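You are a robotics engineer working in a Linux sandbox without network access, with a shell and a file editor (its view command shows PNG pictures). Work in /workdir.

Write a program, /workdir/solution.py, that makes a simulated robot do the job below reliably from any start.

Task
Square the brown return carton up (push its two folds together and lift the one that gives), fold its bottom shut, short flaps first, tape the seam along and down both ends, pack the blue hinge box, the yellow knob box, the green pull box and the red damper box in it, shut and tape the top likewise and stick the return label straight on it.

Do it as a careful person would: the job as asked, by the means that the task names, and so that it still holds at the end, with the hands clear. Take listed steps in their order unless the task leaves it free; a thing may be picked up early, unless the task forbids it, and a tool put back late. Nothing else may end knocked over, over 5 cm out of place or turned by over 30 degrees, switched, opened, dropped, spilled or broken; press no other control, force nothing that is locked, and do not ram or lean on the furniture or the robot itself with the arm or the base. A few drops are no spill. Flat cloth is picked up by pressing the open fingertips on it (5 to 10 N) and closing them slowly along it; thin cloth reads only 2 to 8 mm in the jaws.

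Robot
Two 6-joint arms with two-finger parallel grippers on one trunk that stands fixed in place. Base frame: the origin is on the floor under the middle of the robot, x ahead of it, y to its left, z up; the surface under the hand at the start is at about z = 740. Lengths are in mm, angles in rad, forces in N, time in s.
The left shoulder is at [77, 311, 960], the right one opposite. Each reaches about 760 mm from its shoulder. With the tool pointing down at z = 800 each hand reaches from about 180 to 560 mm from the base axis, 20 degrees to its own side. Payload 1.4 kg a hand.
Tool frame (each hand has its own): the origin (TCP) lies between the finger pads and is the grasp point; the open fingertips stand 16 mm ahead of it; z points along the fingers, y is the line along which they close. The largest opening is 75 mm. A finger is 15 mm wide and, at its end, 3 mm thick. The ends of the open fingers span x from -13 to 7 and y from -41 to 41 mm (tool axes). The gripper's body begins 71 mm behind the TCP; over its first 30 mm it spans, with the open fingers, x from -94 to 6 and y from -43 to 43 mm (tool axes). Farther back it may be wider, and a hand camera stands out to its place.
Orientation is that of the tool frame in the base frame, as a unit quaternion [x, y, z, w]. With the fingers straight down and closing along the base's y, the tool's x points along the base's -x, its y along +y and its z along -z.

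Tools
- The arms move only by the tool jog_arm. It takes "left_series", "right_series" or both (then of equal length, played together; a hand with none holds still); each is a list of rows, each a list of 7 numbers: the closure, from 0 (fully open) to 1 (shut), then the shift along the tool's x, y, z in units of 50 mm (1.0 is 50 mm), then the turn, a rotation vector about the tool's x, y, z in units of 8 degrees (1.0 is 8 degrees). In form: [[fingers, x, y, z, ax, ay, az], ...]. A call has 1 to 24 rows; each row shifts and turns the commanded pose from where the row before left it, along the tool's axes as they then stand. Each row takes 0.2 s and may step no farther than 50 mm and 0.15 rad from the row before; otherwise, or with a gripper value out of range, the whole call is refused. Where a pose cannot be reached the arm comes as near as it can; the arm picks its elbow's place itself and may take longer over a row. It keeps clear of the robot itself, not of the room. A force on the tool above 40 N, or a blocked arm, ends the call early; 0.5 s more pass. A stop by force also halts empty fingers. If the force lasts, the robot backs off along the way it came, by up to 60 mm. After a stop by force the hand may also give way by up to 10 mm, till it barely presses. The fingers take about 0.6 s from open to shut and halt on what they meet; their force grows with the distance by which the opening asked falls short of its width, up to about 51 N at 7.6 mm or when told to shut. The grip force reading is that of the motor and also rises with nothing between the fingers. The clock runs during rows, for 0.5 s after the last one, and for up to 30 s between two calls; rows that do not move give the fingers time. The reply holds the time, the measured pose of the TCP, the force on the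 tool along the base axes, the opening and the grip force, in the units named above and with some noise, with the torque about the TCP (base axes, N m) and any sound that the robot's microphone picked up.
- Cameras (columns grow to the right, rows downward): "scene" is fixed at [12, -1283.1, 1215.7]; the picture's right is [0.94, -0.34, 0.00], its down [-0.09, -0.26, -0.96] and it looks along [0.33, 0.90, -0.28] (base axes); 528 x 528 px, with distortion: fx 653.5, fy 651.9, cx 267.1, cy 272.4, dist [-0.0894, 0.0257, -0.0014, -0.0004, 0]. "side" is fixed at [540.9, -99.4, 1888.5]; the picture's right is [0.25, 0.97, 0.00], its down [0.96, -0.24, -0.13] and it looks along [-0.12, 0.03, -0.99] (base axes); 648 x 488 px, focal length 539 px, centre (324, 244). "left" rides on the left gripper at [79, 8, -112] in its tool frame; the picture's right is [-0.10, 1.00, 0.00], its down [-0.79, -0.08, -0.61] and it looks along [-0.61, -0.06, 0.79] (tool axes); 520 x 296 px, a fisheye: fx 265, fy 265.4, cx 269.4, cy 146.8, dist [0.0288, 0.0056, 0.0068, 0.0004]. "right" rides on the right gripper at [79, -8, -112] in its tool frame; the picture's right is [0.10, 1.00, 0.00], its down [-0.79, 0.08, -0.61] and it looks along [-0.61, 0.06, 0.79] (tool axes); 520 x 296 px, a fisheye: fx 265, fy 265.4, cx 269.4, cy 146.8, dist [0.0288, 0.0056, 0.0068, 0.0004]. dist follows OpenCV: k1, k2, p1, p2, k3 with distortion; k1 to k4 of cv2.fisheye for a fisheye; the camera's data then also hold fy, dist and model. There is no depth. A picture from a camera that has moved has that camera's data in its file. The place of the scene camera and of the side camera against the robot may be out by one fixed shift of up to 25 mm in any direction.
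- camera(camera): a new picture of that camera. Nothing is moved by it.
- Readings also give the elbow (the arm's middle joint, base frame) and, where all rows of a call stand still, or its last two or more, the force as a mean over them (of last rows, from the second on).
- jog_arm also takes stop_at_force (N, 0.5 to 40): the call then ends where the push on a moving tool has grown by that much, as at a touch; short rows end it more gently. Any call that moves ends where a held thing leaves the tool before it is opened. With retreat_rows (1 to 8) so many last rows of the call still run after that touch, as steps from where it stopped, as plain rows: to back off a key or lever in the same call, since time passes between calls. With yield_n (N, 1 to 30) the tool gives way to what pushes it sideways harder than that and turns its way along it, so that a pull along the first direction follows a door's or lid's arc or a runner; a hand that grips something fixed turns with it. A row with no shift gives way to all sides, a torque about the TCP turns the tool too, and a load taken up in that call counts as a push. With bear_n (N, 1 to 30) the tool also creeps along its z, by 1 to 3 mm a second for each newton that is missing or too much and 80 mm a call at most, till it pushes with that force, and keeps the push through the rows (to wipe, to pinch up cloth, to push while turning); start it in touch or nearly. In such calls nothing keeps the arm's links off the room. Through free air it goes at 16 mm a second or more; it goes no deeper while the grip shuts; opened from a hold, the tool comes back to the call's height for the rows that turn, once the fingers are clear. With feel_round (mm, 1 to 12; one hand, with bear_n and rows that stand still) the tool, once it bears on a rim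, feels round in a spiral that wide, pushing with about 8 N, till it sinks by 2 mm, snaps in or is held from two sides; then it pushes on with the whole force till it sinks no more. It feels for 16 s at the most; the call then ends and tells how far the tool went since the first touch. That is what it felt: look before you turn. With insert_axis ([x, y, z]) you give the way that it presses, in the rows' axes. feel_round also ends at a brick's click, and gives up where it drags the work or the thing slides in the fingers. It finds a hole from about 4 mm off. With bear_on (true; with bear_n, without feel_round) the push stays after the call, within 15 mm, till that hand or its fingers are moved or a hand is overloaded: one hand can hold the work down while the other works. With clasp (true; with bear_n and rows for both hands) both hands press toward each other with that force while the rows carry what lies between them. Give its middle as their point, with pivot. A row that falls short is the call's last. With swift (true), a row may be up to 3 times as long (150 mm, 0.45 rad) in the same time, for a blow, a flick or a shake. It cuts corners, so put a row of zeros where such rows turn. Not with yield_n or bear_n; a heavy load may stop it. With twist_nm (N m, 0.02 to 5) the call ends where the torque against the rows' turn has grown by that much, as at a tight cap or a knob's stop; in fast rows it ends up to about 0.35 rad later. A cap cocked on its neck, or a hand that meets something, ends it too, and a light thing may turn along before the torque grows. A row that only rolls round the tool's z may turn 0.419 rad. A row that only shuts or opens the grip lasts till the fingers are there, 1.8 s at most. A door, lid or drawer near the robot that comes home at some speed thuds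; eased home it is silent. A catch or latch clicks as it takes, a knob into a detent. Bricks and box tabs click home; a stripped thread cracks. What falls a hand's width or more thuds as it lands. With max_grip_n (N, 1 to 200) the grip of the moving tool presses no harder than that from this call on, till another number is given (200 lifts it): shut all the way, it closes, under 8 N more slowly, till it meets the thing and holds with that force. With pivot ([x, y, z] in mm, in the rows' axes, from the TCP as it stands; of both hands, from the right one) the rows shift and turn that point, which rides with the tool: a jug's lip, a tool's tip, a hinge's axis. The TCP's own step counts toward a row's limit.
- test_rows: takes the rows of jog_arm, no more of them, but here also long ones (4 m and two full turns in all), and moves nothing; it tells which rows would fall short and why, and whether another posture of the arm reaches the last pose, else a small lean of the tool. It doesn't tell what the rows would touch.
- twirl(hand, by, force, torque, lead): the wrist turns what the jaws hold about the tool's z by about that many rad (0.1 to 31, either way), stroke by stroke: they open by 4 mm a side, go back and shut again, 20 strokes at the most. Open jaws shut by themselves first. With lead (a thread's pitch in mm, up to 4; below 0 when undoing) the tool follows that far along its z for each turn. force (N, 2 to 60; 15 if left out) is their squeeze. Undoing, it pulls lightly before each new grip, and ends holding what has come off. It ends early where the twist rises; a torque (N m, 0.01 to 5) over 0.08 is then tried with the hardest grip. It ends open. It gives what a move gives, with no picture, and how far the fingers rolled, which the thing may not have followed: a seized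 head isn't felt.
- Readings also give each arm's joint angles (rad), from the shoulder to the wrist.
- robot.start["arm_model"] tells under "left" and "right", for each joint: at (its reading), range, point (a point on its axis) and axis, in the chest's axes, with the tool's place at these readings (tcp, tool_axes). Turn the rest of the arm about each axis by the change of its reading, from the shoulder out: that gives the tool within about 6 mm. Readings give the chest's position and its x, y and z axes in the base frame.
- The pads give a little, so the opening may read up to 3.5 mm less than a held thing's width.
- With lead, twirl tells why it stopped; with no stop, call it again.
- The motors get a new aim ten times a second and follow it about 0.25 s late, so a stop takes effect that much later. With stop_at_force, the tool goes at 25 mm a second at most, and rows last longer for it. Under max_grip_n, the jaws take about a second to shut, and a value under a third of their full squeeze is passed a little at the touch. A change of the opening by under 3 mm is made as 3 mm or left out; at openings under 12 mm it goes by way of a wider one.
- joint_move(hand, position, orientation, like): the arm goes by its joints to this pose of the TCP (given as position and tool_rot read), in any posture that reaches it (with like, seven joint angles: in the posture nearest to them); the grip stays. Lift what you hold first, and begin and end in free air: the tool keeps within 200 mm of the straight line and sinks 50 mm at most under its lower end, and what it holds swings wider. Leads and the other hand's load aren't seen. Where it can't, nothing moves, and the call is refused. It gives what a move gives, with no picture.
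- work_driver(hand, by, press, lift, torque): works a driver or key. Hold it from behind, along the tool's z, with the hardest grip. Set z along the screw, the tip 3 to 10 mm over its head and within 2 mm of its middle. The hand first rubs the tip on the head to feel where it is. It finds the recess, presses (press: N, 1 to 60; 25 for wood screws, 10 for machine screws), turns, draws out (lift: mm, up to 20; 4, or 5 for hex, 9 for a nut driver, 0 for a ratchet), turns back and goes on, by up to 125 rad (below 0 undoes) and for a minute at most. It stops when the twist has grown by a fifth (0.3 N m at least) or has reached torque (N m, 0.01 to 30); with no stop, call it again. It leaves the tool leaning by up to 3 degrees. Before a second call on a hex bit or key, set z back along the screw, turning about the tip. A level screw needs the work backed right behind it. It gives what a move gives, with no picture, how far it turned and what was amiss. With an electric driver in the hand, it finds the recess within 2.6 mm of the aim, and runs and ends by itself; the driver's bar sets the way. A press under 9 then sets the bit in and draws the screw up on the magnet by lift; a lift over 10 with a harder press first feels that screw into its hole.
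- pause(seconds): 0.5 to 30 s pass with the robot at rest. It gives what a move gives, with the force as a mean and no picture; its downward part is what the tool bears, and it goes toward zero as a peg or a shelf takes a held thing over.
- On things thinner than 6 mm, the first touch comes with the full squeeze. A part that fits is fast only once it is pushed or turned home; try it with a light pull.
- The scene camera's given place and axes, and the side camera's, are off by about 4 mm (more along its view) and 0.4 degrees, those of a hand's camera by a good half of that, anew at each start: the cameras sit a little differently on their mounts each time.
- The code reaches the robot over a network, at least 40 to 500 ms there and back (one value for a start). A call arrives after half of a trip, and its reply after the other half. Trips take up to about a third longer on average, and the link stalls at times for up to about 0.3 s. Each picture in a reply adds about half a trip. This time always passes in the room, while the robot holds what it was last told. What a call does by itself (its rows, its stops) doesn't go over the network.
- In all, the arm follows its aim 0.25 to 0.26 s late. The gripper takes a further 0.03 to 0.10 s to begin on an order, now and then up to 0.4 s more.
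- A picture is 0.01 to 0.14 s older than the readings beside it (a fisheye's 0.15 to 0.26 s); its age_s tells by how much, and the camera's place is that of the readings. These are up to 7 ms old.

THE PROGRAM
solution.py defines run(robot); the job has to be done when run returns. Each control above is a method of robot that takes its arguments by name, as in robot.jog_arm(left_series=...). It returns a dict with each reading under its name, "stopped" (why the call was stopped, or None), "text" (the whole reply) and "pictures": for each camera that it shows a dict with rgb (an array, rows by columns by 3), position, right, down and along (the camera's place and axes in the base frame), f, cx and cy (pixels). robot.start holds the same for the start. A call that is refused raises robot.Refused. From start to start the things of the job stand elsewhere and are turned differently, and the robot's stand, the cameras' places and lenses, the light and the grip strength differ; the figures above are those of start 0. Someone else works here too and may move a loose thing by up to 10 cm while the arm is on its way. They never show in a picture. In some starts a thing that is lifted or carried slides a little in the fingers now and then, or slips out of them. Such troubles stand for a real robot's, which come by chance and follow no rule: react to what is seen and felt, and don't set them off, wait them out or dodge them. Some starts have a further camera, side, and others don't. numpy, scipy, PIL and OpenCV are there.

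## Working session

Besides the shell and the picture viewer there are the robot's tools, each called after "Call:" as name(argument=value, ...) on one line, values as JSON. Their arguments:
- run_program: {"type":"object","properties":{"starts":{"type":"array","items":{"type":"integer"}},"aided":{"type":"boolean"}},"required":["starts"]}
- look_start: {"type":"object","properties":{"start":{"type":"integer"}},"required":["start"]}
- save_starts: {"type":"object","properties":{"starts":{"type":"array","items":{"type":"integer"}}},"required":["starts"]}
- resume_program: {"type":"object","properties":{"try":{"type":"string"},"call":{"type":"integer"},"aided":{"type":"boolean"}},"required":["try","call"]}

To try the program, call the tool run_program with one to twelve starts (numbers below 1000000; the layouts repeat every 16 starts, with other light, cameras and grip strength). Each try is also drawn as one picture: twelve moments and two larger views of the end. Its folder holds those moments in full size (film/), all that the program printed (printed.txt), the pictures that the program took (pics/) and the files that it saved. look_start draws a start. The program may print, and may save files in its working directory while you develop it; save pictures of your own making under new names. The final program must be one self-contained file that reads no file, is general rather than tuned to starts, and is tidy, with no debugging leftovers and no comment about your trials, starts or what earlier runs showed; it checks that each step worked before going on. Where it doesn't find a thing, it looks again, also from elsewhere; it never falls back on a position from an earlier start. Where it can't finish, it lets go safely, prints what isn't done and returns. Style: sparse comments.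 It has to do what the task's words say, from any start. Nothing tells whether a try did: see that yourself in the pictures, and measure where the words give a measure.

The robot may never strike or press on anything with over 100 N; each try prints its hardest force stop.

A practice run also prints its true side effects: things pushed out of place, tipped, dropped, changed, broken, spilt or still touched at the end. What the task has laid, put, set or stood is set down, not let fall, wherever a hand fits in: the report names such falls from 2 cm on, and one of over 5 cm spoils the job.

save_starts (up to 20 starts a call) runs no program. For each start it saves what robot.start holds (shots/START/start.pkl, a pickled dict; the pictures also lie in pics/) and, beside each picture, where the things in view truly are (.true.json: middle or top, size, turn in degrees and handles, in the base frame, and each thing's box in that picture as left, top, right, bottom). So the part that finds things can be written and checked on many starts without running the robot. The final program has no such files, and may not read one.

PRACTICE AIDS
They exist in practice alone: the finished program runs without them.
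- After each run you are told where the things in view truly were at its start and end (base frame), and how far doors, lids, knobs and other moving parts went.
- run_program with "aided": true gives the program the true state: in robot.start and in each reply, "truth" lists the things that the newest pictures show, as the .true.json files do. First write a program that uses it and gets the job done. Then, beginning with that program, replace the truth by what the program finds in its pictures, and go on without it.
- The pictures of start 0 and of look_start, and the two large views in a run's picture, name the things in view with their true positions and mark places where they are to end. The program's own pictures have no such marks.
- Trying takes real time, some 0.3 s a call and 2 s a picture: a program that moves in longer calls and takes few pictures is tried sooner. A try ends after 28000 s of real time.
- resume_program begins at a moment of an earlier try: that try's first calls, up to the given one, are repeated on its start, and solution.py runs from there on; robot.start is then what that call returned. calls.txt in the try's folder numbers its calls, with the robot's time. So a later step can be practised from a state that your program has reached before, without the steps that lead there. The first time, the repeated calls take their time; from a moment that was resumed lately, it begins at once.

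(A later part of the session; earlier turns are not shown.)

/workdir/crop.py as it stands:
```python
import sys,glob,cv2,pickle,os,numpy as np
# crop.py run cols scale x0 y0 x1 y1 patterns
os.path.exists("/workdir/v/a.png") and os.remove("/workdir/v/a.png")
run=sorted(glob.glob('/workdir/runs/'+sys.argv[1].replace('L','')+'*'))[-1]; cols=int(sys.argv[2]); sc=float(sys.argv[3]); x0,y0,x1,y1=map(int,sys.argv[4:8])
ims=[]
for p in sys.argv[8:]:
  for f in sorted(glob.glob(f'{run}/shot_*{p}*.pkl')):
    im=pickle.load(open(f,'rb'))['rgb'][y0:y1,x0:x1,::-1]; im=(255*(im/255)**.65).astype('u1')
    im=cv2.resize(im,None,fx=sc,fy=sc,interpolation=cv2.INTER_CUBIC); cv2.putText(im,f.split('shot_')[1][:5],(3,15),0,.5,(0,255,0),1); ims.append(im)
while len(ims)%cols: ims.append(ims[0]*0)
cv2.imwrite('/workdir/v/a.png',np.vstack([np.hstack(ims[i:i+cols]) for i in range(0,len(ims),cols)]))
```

Call:
resume_program(try="052_start12", call=267, aided=true)

```text
start 12: the program ran to its end; ended at 546 s after 17 calls; force stops 0; side effects: none; picture: runs/053_start12/film.png
truly, at the start (base frame, mm): brown return carton middle [430.0, 133.0, 742.0], turned -94.0 degrees; blue hinge box middle [457.0, 318.0, 759.0], turned 5.0 degrees; brown return carton inside top [386.0, 137.0, 818.0], turned -94.0 degrees; yellow knob box middle [555.0, 435.0, 759.0], turned 135.0 degrees; green pull box middle [685.0, 58.0, 755.0], turned -119.0 degrees; red damper box middle [673.0, 280.0, 754.0], turned -76.0 degrees; return label middle [547.0, -405.0, 815.0], turned -90.0 degrees; brown return carton back bottom flap middle [330.0, -9.0, 751.0], turned to 0.0 degrees (shut 90.0, open 0.0); brown return carton back wall middle [418.0, -16.0, 751.0], turned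 to 178.0 degrees (shut 90.0, open 0.0); brown return carton left bottom flap middle [348.0, 175.0, 748.0], turned to 0.0 degrees (shut 90.0, open 0.0); brown return carton left wall middle [433.0, 168.0, 748.0], turned to 2.0 degrees (shut 90.0, open 0.0); brown return carton front bottom flap middle [341.0, 140.0, 742.0], turned to 0.0 degrees (shut 90.0, open 0.0); brown return carton back top flap middle [507.0, -23.0, 751.0], turned to 0.0 degrees (shut 90.0, open 0.0); brown return carton left top flap middle [517.0, 162.0, 748.0], turned to 0.0 degrees (shut 90.0, open 0.0); brown return carton front top flap middle [519.0, 126.0, 742.0], turned to 0.0 degrees (shut 90.0, open 0.0); red tape gun middle [545.0, -205.0, 769.0], turned 24.0 degrees
truly, at the end (base frame, mm): brown return carton middle [340.0, -51.0, 866.0], turned -90.0 degrees; blue hinge box middle [458.0, 318.0, 759.0], turned 4.0 degrees; brown return carton inside top [417.0, -51.0, 911.0], turned -90.0 degrees; yellow knob box middle [555.0, 435.0, 759.0], turned 135.0 degrees; green pull box middle [685.0, 58.0, 755.0], turned -119.0 degrees; red damper box middle [673.0, 280.0, 754.0], turned -76.0 degrees; return label middle [547.0, -405.0, 815.0], turned -90.0 degrees; brown return carton back bottom flap middle [456.0, -49.0, 917.0], turned to 90.2 degrees (shut 90.0, open 0.0); brown return carton back wall middle [494.0, -49.0, 866.0], turned to 89.7 degrees (shut 90.0, open 0.0); brown return carton right bottom flap middle [418.0, -124.0, 913.0], turned to 90.0 degrees (shut 90.0, open 0.0); brown return carton right wall middle [418.0, -162.0, 866.0], turned to 90.3 degrees (shut 90.0, open 0.0); brown return carton left bottom flap middle [417.0, 24.0, 913.0], turned to 90.0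 degrees (shut 90.0, open 0.0); brown return carton front bottom flap middle [379.0, -51.0, 917.0], turned to 90.3 degrees (shut 90.0, open 0.0); brown return carton back top flap middle [493.0, -49.0, 778.0], turned to 1.4 degrees (shut 90.0, open 0.0); brown return carton left wall middle [416.0, 62.0, 866.0], turned to 90.3 degrees (shut 90.0, open 0.0); brown return carton left top flap middle [416.0, 62.0, 782.0], turned to 0.0 degrees (shut 90.0, open 0.0)
truly, parts that move: brown return carton back bottom flap turns from 90 (shut) to 0 (open) degrees: 0 at the start, 0 to 90.2 on the way, 90.2 at the end; brown return carton back wall turns from 90 (shut) to 0 (open) degrees: 178 at the start, 89.7 to 178 on the way, 89.7 at the end; brown return carton left bottom flap turns from 90 (shut) to 0 (open) degrees: 0 at the start, 0 to 90 on the way, 90 at the end; brown return carton left wall turns from 90 (shut) to 0 (open) degrees: 2 at the start, 2 to 90.3 on the way, 90.3 at the end; brown return carton front bottom flap turns from 90 (shut) to 0 (open) degrees: 0 at the start, 0 to 90.3 on the way, 90.3 at the end; brown return carton back top flap turns from 90 (shut) to 0 (open) degrees: 0 at the start, 0 to 1.4 on the way, 1.4 at the end; brown return carton left top flap turns from 90 (shut) to 0 (open) degrees: 0 at the start, 0 to 0 on the way, 0 at the end; brown return carton front top flap turns from 90 (shut) to 0 (open) degrees: 0 at the start, 0 to 1.3 on the way, 1.3 at the end
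```

```bash
cd /workdir && ./ll | cut -c1-170; python3 crop.py L 2 2.2 100 0 420 200 '*right*'
```

```text
 carton [329 -51 866] yaw -90 tilt 90 | bb 90 bt 1 fb 90 ft 1 lb 90 lw 90 rb 90 rw 90 | red tape gun [408.0, -252.0, 1110.0] -88.0 92
269 l [330 250 1030] lag [0 0 0] [0 0 0] F [2 0 2] o 75 
270 r [377 -323 891] lag [-2 -1 -1] [1 1 0] F [-1 0 -4] o 22 
271 r [397 -331 796] lag [19 -8 19] [-2 -4 0] F [-2 2 5] o 22 
272 r [399 -333 783] lag [20 -10 23] [-3 -4 0] F [-4 0 12] o 22 
273 r [399 -333 783] lag [21 -11 21] [-3 -4 0] F [-4 0 13] o 22 
274 grip r [380 -327 764] lag [2 -4 2] [-1 0 0] F [0 0 0] o 60 
275 r [378 -326 889] lag [0 -4 -3] [-1 1 0] F [0 0 -1] o 60 
 carton [329 -51 866] yaw -90 tilt 90 | bb 90 bt 1 fb 90 ft 1 lb 90 lw 90 rb 90 rw 90 | red tape gun [425.0, -385.0, 769.0] -81.0 0
277 r [391 -214 927] lag [2 -2 -3] [0 1 0] F [3 -1 0] o 75 
279 jump r [429 -511 814] lag [-1 -6 2] [-1 -1 -1] F [-3 2 0] o 75 
281 jump r [402 -462 862] lag [-1 1 -2] [0 0 0] F [1 0 0] o 75 
283 jump r [598 -109 997] lag [-22 -1 -2] [1 -4 1] F [-3 0 -1] o 75 
```

View /workdir/v/a.png

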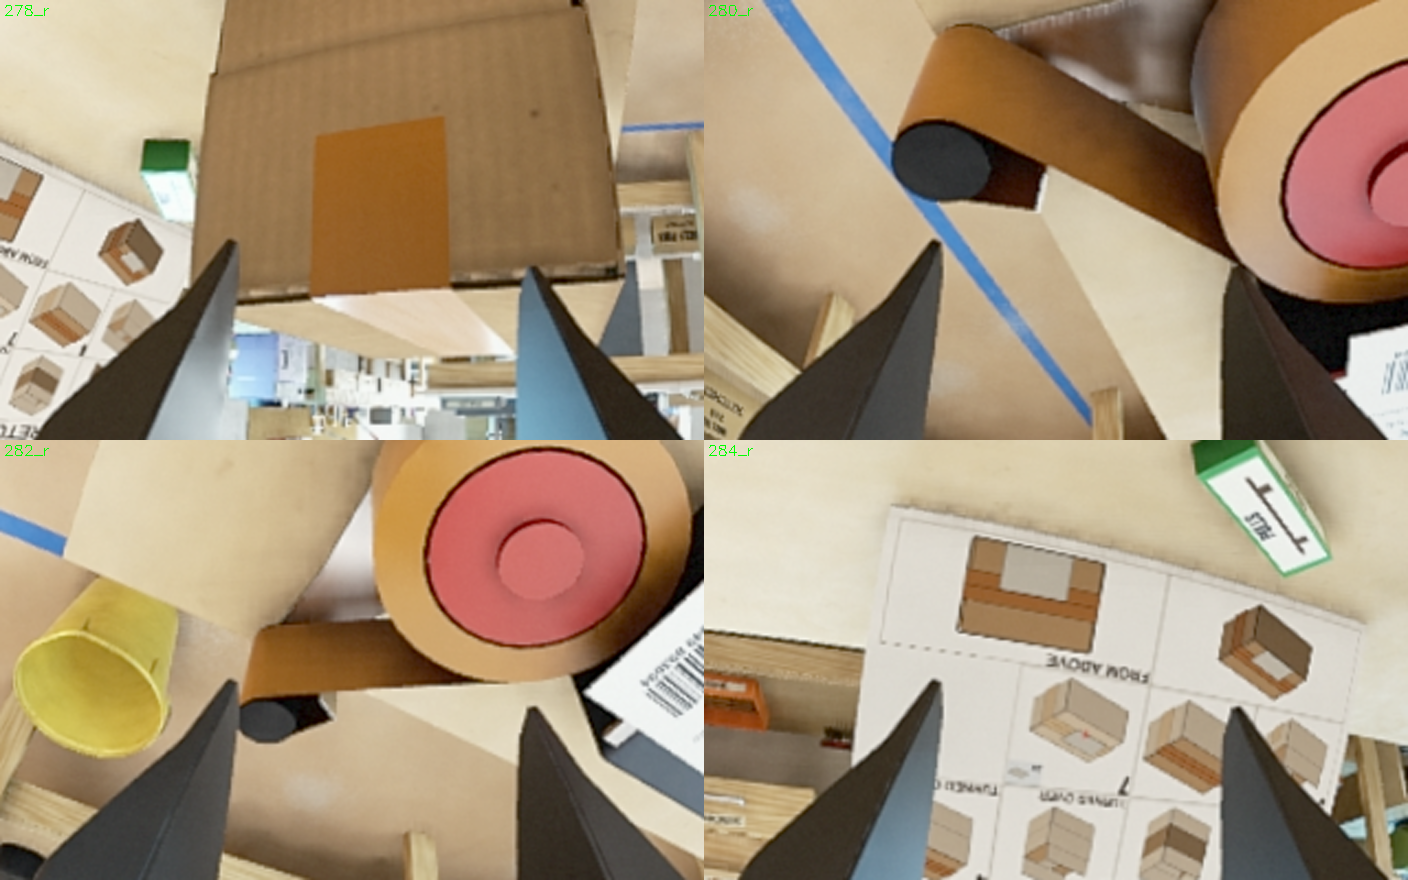

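```bash
cd /workdir && ls
```

```text
__pycache__
cal.py
cal2.py
cal3.py
cal4.py
crop.py
dry.py
exp_long.py
exp_over.py
exp_square.py
exp_stand.py
exp_tape1.py
exp_tape2.py
flaplib.py
fliplib.py
fr.py
gunlib.py
lay.py
lib.py
lib0.py
ll
ov.py
pics
runs
sheet.py
shots
solution.py
start0
t.py
v
```

```bash
cd /workdir && cat lib.py && cat gunlib.py
```

```text
import numpy as np, cv2, pickle, os, json
from scipy.spatial.transform import Rotation as Rot
np.set_printoptions(precision=1, suppress=True, linewidth=160)
A = lambda *a: np.array(a, float)
X, Y, Z = np.eye(3)
rad, deg = np.radians, np.degrees
I = lambda v: np.round(v).astype(int)
def unit(v): return np.asarray(v, float) / np.linalg.norm(v)
def rv(v): return Rot.from_rotvec(v).as_matrix()
def turn(axis, d): return rv(unit(axis) * rad(d))
def logr(R): return Rot.from_matrix(R).as_rotvec()
DOWN = np.diag([-1., 1, -1])
def down(yaw=0, lean=0, side=0):
    """fingers down; yaw about base z; lean>0 tips the fingers away from the camera side"""
    return turn(Z, yaw) @ turn(X, side) @ turn(Y, -lean) @ DOWN
def frame(z, x):
    z = unit(z); x = unit(x - z * (z @ x)); return np.c_[x, np.cross(z, x), z]
W0 = np.zeros(6)
J = [0, 1, 3, 4, 5, 6]
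class Kin:
    def __init__(s, m, chest):
        s.at = np.array(m['at'])[J]; s.rng = np.array(m['range'])[J]
        s.pt = np.array(m['point'])[J] + chest; s.ax = np.array([unit(a) for a in np.array(m['axis'])[J]])
        s.p0 = np.array(m['tcp']) + chest; s.R0 = Rot.from_matrix(np.array(m['tool_axes']).T).as_matrix()
    def chain(s, q):
        R, t, pts, axs = np.eye(3), np.zeros(3), [], []
        Rs = Rot.from_rotvec(s.ax * (np.asarray(q) - s.at)[:, None]).as_matrix()
        for i in range(6):
            pts.append(R @ s.pt[i] + t); axs.append(R @ s.ax[i])
            t = t + R @ (s.pt[i] - Rs[i] @ s.pt[i]); R = R @ Rs[i]
        return R @ s.p0 + t, R @ s.R0, np.array(pts), np.array(axs)
    def fk(s, q): return s.chain(q)[:2]
    dq = np.zeros(6); load = None
    def flex(s, q):
        p, R, pts, ax = s.chain(q)
        com = np.array([(pts[1] + pts[2]) / 2, (pts[2] + pts[3]) / 2, pts[4], p + R @ A(-45, 0, -100)])
        m = A(1.4, 1, .5, .9) * (A(1, 2, 3, 5) >= np.arange(6)[:, None])
        G = (np.cross(m @ com - m.sum(1)[:, None] * pts, -9.81e-3 * Z) * ax).sum(1)
        if s.load: G = G + (np.cross(p + R @ s.load[1] - pts, -1e-3 * s.load[0] * Z) * ax).sum(1)
        return rad(A(0, .04, .04, .35, .5, 0)) * G
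    def shift(s, p, R, q, sign, w=W0):
        a, B, pts, ax = s.chain(q); tau = np.cross(ax, a - pts) @ w[:3] / 1000 + ax @ w[3:]
        qc = q + sign * (s.dq + s.flex(q)) + tau / STIFF; c, D = s.fk(qc)
        return p + c - a, D @ B.T @ R
    def ik(s, p, R, q=None, n=60):
        q = (s.at if q is None else np.array(q)).copy()
        for _ in range(n):
            a, B, pts, axs = s.chain(q)
            e = np.r_[p - a, 200 * logr(R @ B.T)]
            if np.abs(e).max() < .05: break
            Jm = np.r_[np.cross(axs, a - pts).T, 200 * axs.T]
            d = np.linalg.solve(Jm.T @ Jm + 100 * np.eye(6), Jm.T @ e)
            q = np.clip(q + d * min(1, .4 / np.abs(d).max()), s.rng[:, 0], s.rng[:, 1])
        return q, np.linalg.norm(e)
STIFF = A(80, 80, 80, 10, 10, 10); FRIC = rad(A(.25, .45, .52, .45, .45, .43))
def wp(b):
    return (np.array(b[0], float), b[1], W0 if len(b) < 3 else np.r_[b[2], 0, 0, 0][:6])
def project(c, P):
    P = np.atleast_2d(P); d = (P - c['position']) @ np.array([c['right'], c['down'], c['along']]).T
    if c.get('model') == 'fisheye':
        r = np.hypot(d[:, 0], d[:, 1]) + 1e-9; t = np.arctan2(r, d[:, 2]); k = c['dist']
        u = d[:, :2] * (t * (1 + k[0]*t**2 + k[1]*t**4 + k[2]*t**6 + k[3]*t**8) / r)[:, None]
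    else:
        u = d[:, :2] / d[:, 2:]
        if 'dist' in c:
            k = c['dist']; r2 = (u**2).sum(1); x, y = u.T; g = 1 + k[0]*r2 + k[1]*r2**2 + k[4]*r2**3
            u = np.c_[x*g + 2*k[2]*x*y + k[3]*(r2 + 2*x*x), y*g + k[2]*(r2 + 2*y*y) + 2*k[3]*x*y]
    return u * [c['f'], c.get('fy', c['f'])] + [c['cx'], c['cy']]
CAL = {1: [-1.85,.2,.3,1.2,-.15,1.46, 1.5,-.08,.3,-4,-1.3,-1.6], 12: [1.1,.14,.6,.95,1.82,-.4, .1,-.1,1.1,1.2,1.3,-4.8]}
class Bot:
    def __init__(s, robot, state=None, cal=None):
        s.off = A(11, 0, 0) * (cal == 12); s.robot = robot; s.r = robot.start; s.n = 0; s.log = open('log.txt', 'a'); s.shots = []
        if state:
            st = [x for x in pickle.load(open(f'/workdir/runs/{state[0]}/state.pkl', 'rb')) if x['n'] <= state[1]]
            s.hist = st; st = st[-1]; s.raw = st['raw']; s.cmd, s.g, s.n, s.s0 = st['cmd'], st['g'], state[1], pickle.load(open(f'/workdir/runs/{state[0]}/s0.pkl', 'rb'))
        else:
            s.s0 = robot.start; s.hist = []
            s.g = dict(left=0., right=0.)
        pickle.dump(s.s0, open('s0.pkl', 'wb'))
        s.kin = {h: Kin(s.s0['arm_model'][h], np.array(s.s0['chest position'])) for h in s.g}
        if cal: s.kin['left'].dq, s.kin['right'].dq = rad(CAL[cal]).reshape(2, 6)
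        if state:
            for h in s.g: s.kin[h].load = st.get('load', {}).get(h)
        if not state: s.cmd = {h: s.pose(h) for h in s.g}; s.raw = {h: s.read(h) for h in s.g}
        s.qd = {h: s.kin[h].ik(*s.cmd[h][:2], s.q(h))[0] for h in s.g}; s.back = dict(s.hist[-1].get('back', {h: np.zeros(6) for h in s.g})) if state else {h: np.zeros(6) for h in s.g}
        s.T = dict(s.hist[-1].get('T', {})) if state else {}; s.truth(s.r)
        if 'clock' not in s.r: raise ValueError('resume from a move')
    def truth(s, r):
        for t in r.get('truth', []):
            t = dict(t)
            for k in ('centre', 'top', 'pivot', 'handles'):
                if k in t: t[k] = (np.array(t[k]) - s.off).round(1).tolist()
            s.T[t['name'].replace('brown return ', '').replace('carton ', '')] = t
    def say(s, *a): print(*a, file=s.log, flush=True)
    def pose(s, h):
        k = s.kin[h]; p, R = s.read(h); return k.shift(p, R, k.ik(p, R, s.q(h), 3)[0], 1)
    def read(s, h): return np.array(s.r[h + '_position']), Rot.from_quat(s.r[h + '_tool_rot']).as_matrix()
    def q(s, h): return np.array(s.r[h + '_joint angles'])[J]
    def done(s, r, hands=(), tag=''):
        s.n += 1; s.truth(r)
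        if 'clock' in r: s.r = r
        for h in () if s.quiet else hands:
            p, R = s.pose(h)
            s.say(s.n, tag, h[0], I(p), 'lag', I(p - s.cmd[h][0]), I(deg(logr(R @ s.cmd[h][1].T))), 'F', I(r[h + '_wrist_force']), 'o', round(r[h + '_opening']), r['stopped'] or '', r.get('sound', ''))
        STD = [h + '_' + k for h in ('left', 'right') for k in ('position', 'tool_rot', 'wrist_force', 'torque', 'opening', 'gripper_force', 'joint angles', 'elbow')] + ['stopped', 'clock', 'chest position', 'chest axes', 'text', 'pictures', 'truth', 'sound']
        extra = [f'{k[:28]}: {str(v)[:150]}' for k, v in r.items() if k not in STD and 'allow a turn' not in k and 'taken' not in k and 'mean force' not in k and 'stops so far' not in k and 'stopped in' not in k]
        if extra: s.say('   ', extra)
        s.hist.append(dict(n=s.n, cmd=dict(s.cmd), raw=dict(s.raw), g=dict(s.g), T=dict(s.T), back=dict(s.back), load={h: s.kin[h].load for h in s.g}, q={h: s.q(h) for h in s.g})); pickle.dump(s.hist, open('state.pkl', 'wb'))
    def motor(s, h, p, R, w):
        k = s.kin[h]; q = k.ik(p, R, s.qd[h])[0]
        lim = np.maximum(1, np.abs(s.back[h]) - np.abs(q - s.qd[h]) / rad(3)); s.back[h] = np.clip(s.back[h] + (q - s.qd[h]) / rad(.25), -lim, lim); s.qd[h] = q
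        a, B, pts, ax = k.chain(q); tau = np.cross(ax, a - pts) @ w[:3] / 1000 + ax @ w[3:]
        if k.load: tau = tau + np.cross(ax, a + B @ k.load[1] - pts)[:, 2] * k.load[0] / 1000
        return k.fk(np.clip(q - k.dq - k.flex(q) + tau / STIFF + FRIC * s.back[h], *k.rng.T))
    def play(s, paths, tag='', **kw):
        steps = []; last = dict(s.raw)
        for i in range(max(len(p) for p in paths.values())):
            aim = {h: P[min(i, len(P) - 1)] for h, P in paths.items()}; to = {h: s.motor(h, *a[:3]) for h, a in aim.items()}
            n = int(max(max(np.linalg.norm(to[h][0] - last[h][0]) / 49, np.linalg.norm(logr(to[h][1] @ last[h][1].T)) / .148) for h in to)) + 1
            seg = {h: s.line(last[h], to[h], aim[h][3], n=n) for h in to}; last.update(to)
            steps += [{h: seg[h][j] for h in to} for j in range(n)]
        for h in aim: s.cmd[h] = aim[h][:3]
        for a in range(0, len(steps), 24):
            args = {h + '_series': [] for h in paths}
            for st in steps[a:a + 24]:
                for h, (p, R, _, g) in st.items():
                    p0, R0 = s.raw[h]; s.raw[h] = (p, R); s.g[h] = g
                    args[h + '_series'].append([float(g), *(R0.T @ (p - p0) / 50).tolist(), *(deg(logr(R0.T @ R)) / 8).tolist()])
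            r = s.robot.jog_arm(**args, **kw)
            short = any('out of reach' in k for k in r)
            if short and not r['stopped']:
                s.r = r
                for h in paths:
                    if any(k.startswith(h) and 'out of reach' in k for k in r): s.raw[h] = s.read(h); s.back[h] = np.zeros(6)
            if r['stopped']:
                s.r = r
                for h in paths: s.cmd[h] = s.pose(h); s.raw[h] = s.read(h); s.qd[h] = s.qt(h)
            s.done(r, paths if r['stopped'] or a + 24 >= len(steps) else (), tag)
            if r['stopped']: break
        return r
    def give(s, h):
        a, B, pts, ax = s.kin[h].chain(s.qd[h]); Jv = np.cross(ax, a - pts); return Jv.T @ (Jv / STIFF[:, None]) / 1000
    def track(s, paths, free={}, most=14, gain=.7, bias=None, tag='track'):
        bias = bias or {}
        for h in paths: bias.setdefault(h, np.zeros(3))
        n = max(map(len, paths.values()))
        for i in range(n):
            aim = {h: wp(P[min(i, len(P) - 1)]) for h, P in paths.items()}
            s.quiet = i % 4 != 3 and i < n - 1
            r = s.play({h: [(p, R, w + np.r_[bias[h], 0, 0, 0], s.g[h])] for h, (p, R, w) in aim.items()}, tag); s.quiet = False
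            if r['stopped']: break
            for h in aim:
                P = np.eye(3) if h not in free else np.linalg.svd(np.atleast_2d(free[h]))[2][len(np.atleast_2d(free[h])):]
                d = P.T @ np.linalg.solve(P @ s.give(h) @ P.T + .3 * np.eye(len(P)), P @ (aim[h][0] - s.pose(h)[0]))
                f = bias[h] + gain * d; bias[h] = f * min(1, most / (np.linalg.norm(f) + 1e-9))
        return bias
    quiet = False
    def qt(s, h): q = s.q(h); return q + s.kin[h].dq + s.kin[h].flex(q)
    def settle(s, *hands, n=2, tol=1):
        for _ in range(n):
            hs = [h for h in hands if np.linalg.norm(s.pose(h)[0] - s.cmd[h][0]) > tol]
            if not hs: break
            for h in hs:
                e = s.qd[h] - s.qt(h); s.back[h] = np.where(np.abs(e) < rad(.08), s.back[h], np.where(e * s.back[h] > 0, s.back[h] + e / FRIC, np.sign(e) * .8))
            keep = {h: s.back[h].copy() for h in hs}
            P = {}
            for h in hs: P[h] = [(*wp(s.cmd[h]), s.g[h])]
            s.play(P, 'settle')
    def line(s, a, b, g, v=40, w=7.5, n=None):
        a, b = wp(a), wp(b); dr = logr(b[1] @ a[1].T)
        n = n or int(max(1, np.ceil(np.linalg.norm(b[0] - a[0]) / v), np.ceil(deg(np.linalg.norm(dr)) / w), np.ceil(np.linalg.norm(b[2][:3] - a[2][:3]) / 2)))
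        return [(a[0] + (b[0] - a[0]) * t, rv(dr * t) @ a[1], a[2] + (b[2] - a[2]) * t, g) for t in np.arange(1, n + 1) / n]
    def way(s, h, pts, g=None, v=40, w=7.5):
        a = s.cmd[h]; out = []; g = s.g[h] if g is None else g
        for b in pts:
            if not isinstance(b, tuple): b = (b, a[1])
            b = wp(b); out += s.line(a, b, g, v, w); a = b
        q = s.q(h)
        for p, R, *_ in out:
            q, e = s.kin[h].ik(p, R, q)
            if e > 1: s.say('   UNREACHABLE', h, p, round(e, 1), np.round(q * 100)); break
        return out
    def go(s, h, *pts, g=None, v=40, w=7.5, tag='', **kw): return s.play({h: s.way(h, pts, g, v, w)}, tag, **kw)
    def both(s, l, r, gl=None, gr=None, v=40, w=7.5, tag='', **kw): return s.play(dict(left=s.way('left', l, gl, v, w), right=s.way('right', r, gr, v, w)), tag, **kw)
    def grip(s, h, g, **kw): return s.play({h: [(*wp(s.cmd[h]), g)]}, 'grip', **kw)
    def jump(s, h, p, R, **kw):
        s.cmd[h] = (np.array(p, float), R); p, R = s.raw[h] = s.motor(h, p, R, W0)
        r = s.robot.joint_move(hand=h, position=list(map(float, p)), orientation=Rot.from_matrix(R).as_quat().tolist(), **kw)
        s.done(r, [h], 'jump'); return r
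    def wait(s, t): s.done(s.robot.pause(seconds=t), (), 'pause')
    def look(s, cam):
        r = s.robot.camera(camera=cam); s.done(r); c = dict(r['pictures'][cam]); c['cam'] = cam; c['n'] = s.n
        c['truth'] = r.get('truth'); c['read'] = {k: v for k, v in s.r.items() if k not in ('pictures', 'text', 'truth', 'arm_model')}
        pickle.dump(c, open(f'shot_{s.n:03d}_{cam}.pkl', 'wb')); return c
    def carton(s):
        t = s.T['carton']; return np.array(t['centre']), turn(Z, t['yaw'])
    def tell(s, *names, cam='side'):
        if cam: s.look(cam)
        c = s.T['carton']; o = f"   carton {I(c['centre'])} yaw {c['yaw']:.0f} tilt {c['tilt']} |"
        for n, t in sorted(s.T.items()):
            if 'now' in t and n != 'back wall': o += (' ' + ''.join(w[0] for w in n.split()[:2]) + ' %.0f' % t['now']) if abs(t['now']) > .9 else ''
        for n in names: o += f" | {n} {s.T[n]['centre']} {s.T[n].get('yaw')} {s.T[n].get('tilt')}"
        s.say(o)
def view(h, eye, target, up=Z, off=0):
    """tool pose that puts the hand camera at eye, looking at target; off>0 moves the target away from the fingers"""
    s = 1 if h == 'left' else -1
    a = unit(A(-.61, -.06 * s, .79)); d = A(-.79, -.08 * s, -.61); C = frame(a, d) @ turn(Y, -off)
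    R = frame(np.asarray(target, float) - eye, up) @ C.T
    return eye - R @ A(79, 8 * s, -112), R
RNG = rad(A([-148, 173], [-88, 118], [2, 175], [-88, 88], [2, 178], [-118, 118]))
def cik(h, p, R):
    """closed-form joints and the least margin (deg) to a joint's end"""
    W = p + R @ A(-44, 0, -166.3) - A(60, 300 if h == 'left' else -300, 960)
    q0 = np.arctan2(W[1], W[0]); L = turn(Z, -deg(q0)) @ R; z = L[:, 2]
    pitch = np.arctan2(-z[2], z[0]); side = np.arcsin(np.clip(z[1], -1, 1))
    r, u = np.hypot(*W[:2]) - 20 - 74.1 * np.cos(pitch), W[2] + 74.1 * np.sin(pitch); d = np.hypot(r, u)
    c = (d * d + 264**2 - 252.2**2) / (2 * d * 264); e = (264**2 + 252.2**2 - d * d) / (2 * 264 * 252.2)
    q1 = np.pi / 2 - np.arctan2(u, r) - np.arccos(np.clip(c, -1, 1)); q2 = np.pi - np.arccos(np.clip(e, -1, 1)) + rad(13.76)
    q3 = (pitch - (q1 + q2 - np.pi / 2) + np.pi) % (2 * np.pi) - np.pi
    M = (rv(Y * pitch) @ rv(Z * side) @ A([0, 0, 1], [0, 1, 0], [-1, 0, 0])).T @ L
    q = A(q0, q1, q2, q3, np.pi / 2 - side, np.arctan2(M[1, 0], M[0, 0]))
    return q, min(deg(np.minimum(q - RNG[:, 0], RNG[:, 1] - q)).min(), (516.2 - d) / 2)
from lib import *
ROLL=A(141,-50,0)
class Gun:
    def __init__(s,gx=-78,lam=15,rev=0): s.p=A(gx,-17,-7); s.R=down(180*rev,lam); s.load=(5.2,s.R.T@(A(-6,-10,0)-s.p))
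    def lying(s,c,yaw): G=turn(Z,yaw); return (c+G@s.p,G@s.R)
    def at(s,P,az,al,F=(0,0,0)):
        """roller centre at P; nose points to azimuth az, al degrees down"""
        G=turn(Z,az)@turn(Y,al)@turn(X,90); r=G@(ROLL-s.p); F=A(*F)
        return (P-r,G@s.R,np.r_[F,np.cross(r,F)/1000])
    def roller(s,p,R): G=R@s.R.T; return p+G@(ROLL-s.p)
def sync(b,h):
    p,R=b.pose(h); b.jump(h,p+5*Z,R)
def take(b,g,lift=110):
    for i in range(4):
        b.tell('red tape gun'); t=b.T['red tape gun']; p,R=g.lying(A(*t['centre']),t['yaw'])
        b.go('right',(p+100*Z,R),g=.2); b.go('right',(p,R),v=15); b.grip('right',1); b.kin['right'].load=g.load
        r=b.go('right',(p+lift*Z,R),v=15)
        if not r['stopped']: return p,R
        b.kin['right'].load=None; sync(b,'right')
def glide(b,g,m,yaw,path,bias,gain=.6,every=1):
    """path rows: y,z,alpha,press angle (0 = down, 90 = -y, -90 = +y),force"""
    C=turn(Z,yaw); k=b.kin['right']
    for i,(y,z,al,an,f) in enumerate(path):
        n=C@A(0,-np.sin(rad(an)),-np.cos(rad(an))); P=m+C@A(0,y,z+3.5)
        T=np.eye(3) if f==0 else np.array([C@X,np.cross(n,C@X)]); bias[:]=T.T@T@bias if i and f and 0 else bias
        b.quiet=True; r=b.play(dict(right=[(*g.at(P,yaw-90,al,f*n+bias),1)])); b.quiet=False
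        p,R=b.pose('right'); at=g.roller(p,R); _,_,pts,ax=k.chain(b.qd['right']); Jv=np.cross(ax,at-pts); G=Jv.T@(Jv/STIFF[:,None])/1000
        bias+=gain*T.T@np.linalg.solve(T@G@T.T+.3*np.eye(len(T)),T@(P-at)); N=(R@g.R.T)[:,0]
        if i%every==0 or len(r)>27: b.say(b.n,'want',I([y,z]),'at',I(C.T@(at-m)-3.5*Z),'al',round(al),round(deg(np.arcsin(-N[2]))),'bias',C.T@bias,'F',I(r['right_wrist_force']))
def lerp(*rows,step=8):
    out=[]
    for a,c in zip(rows,rows[1:]):
        a,c=A(*a),A(*c); n=int(max(1,np.ceil(np.linalg.norm((c-a)[:2])/step),np.ceil(abs(c-a)[2]/3)))
        out+=[a+(c-a)*t for t in np.arange(1,n+1)/n]
    return out
```

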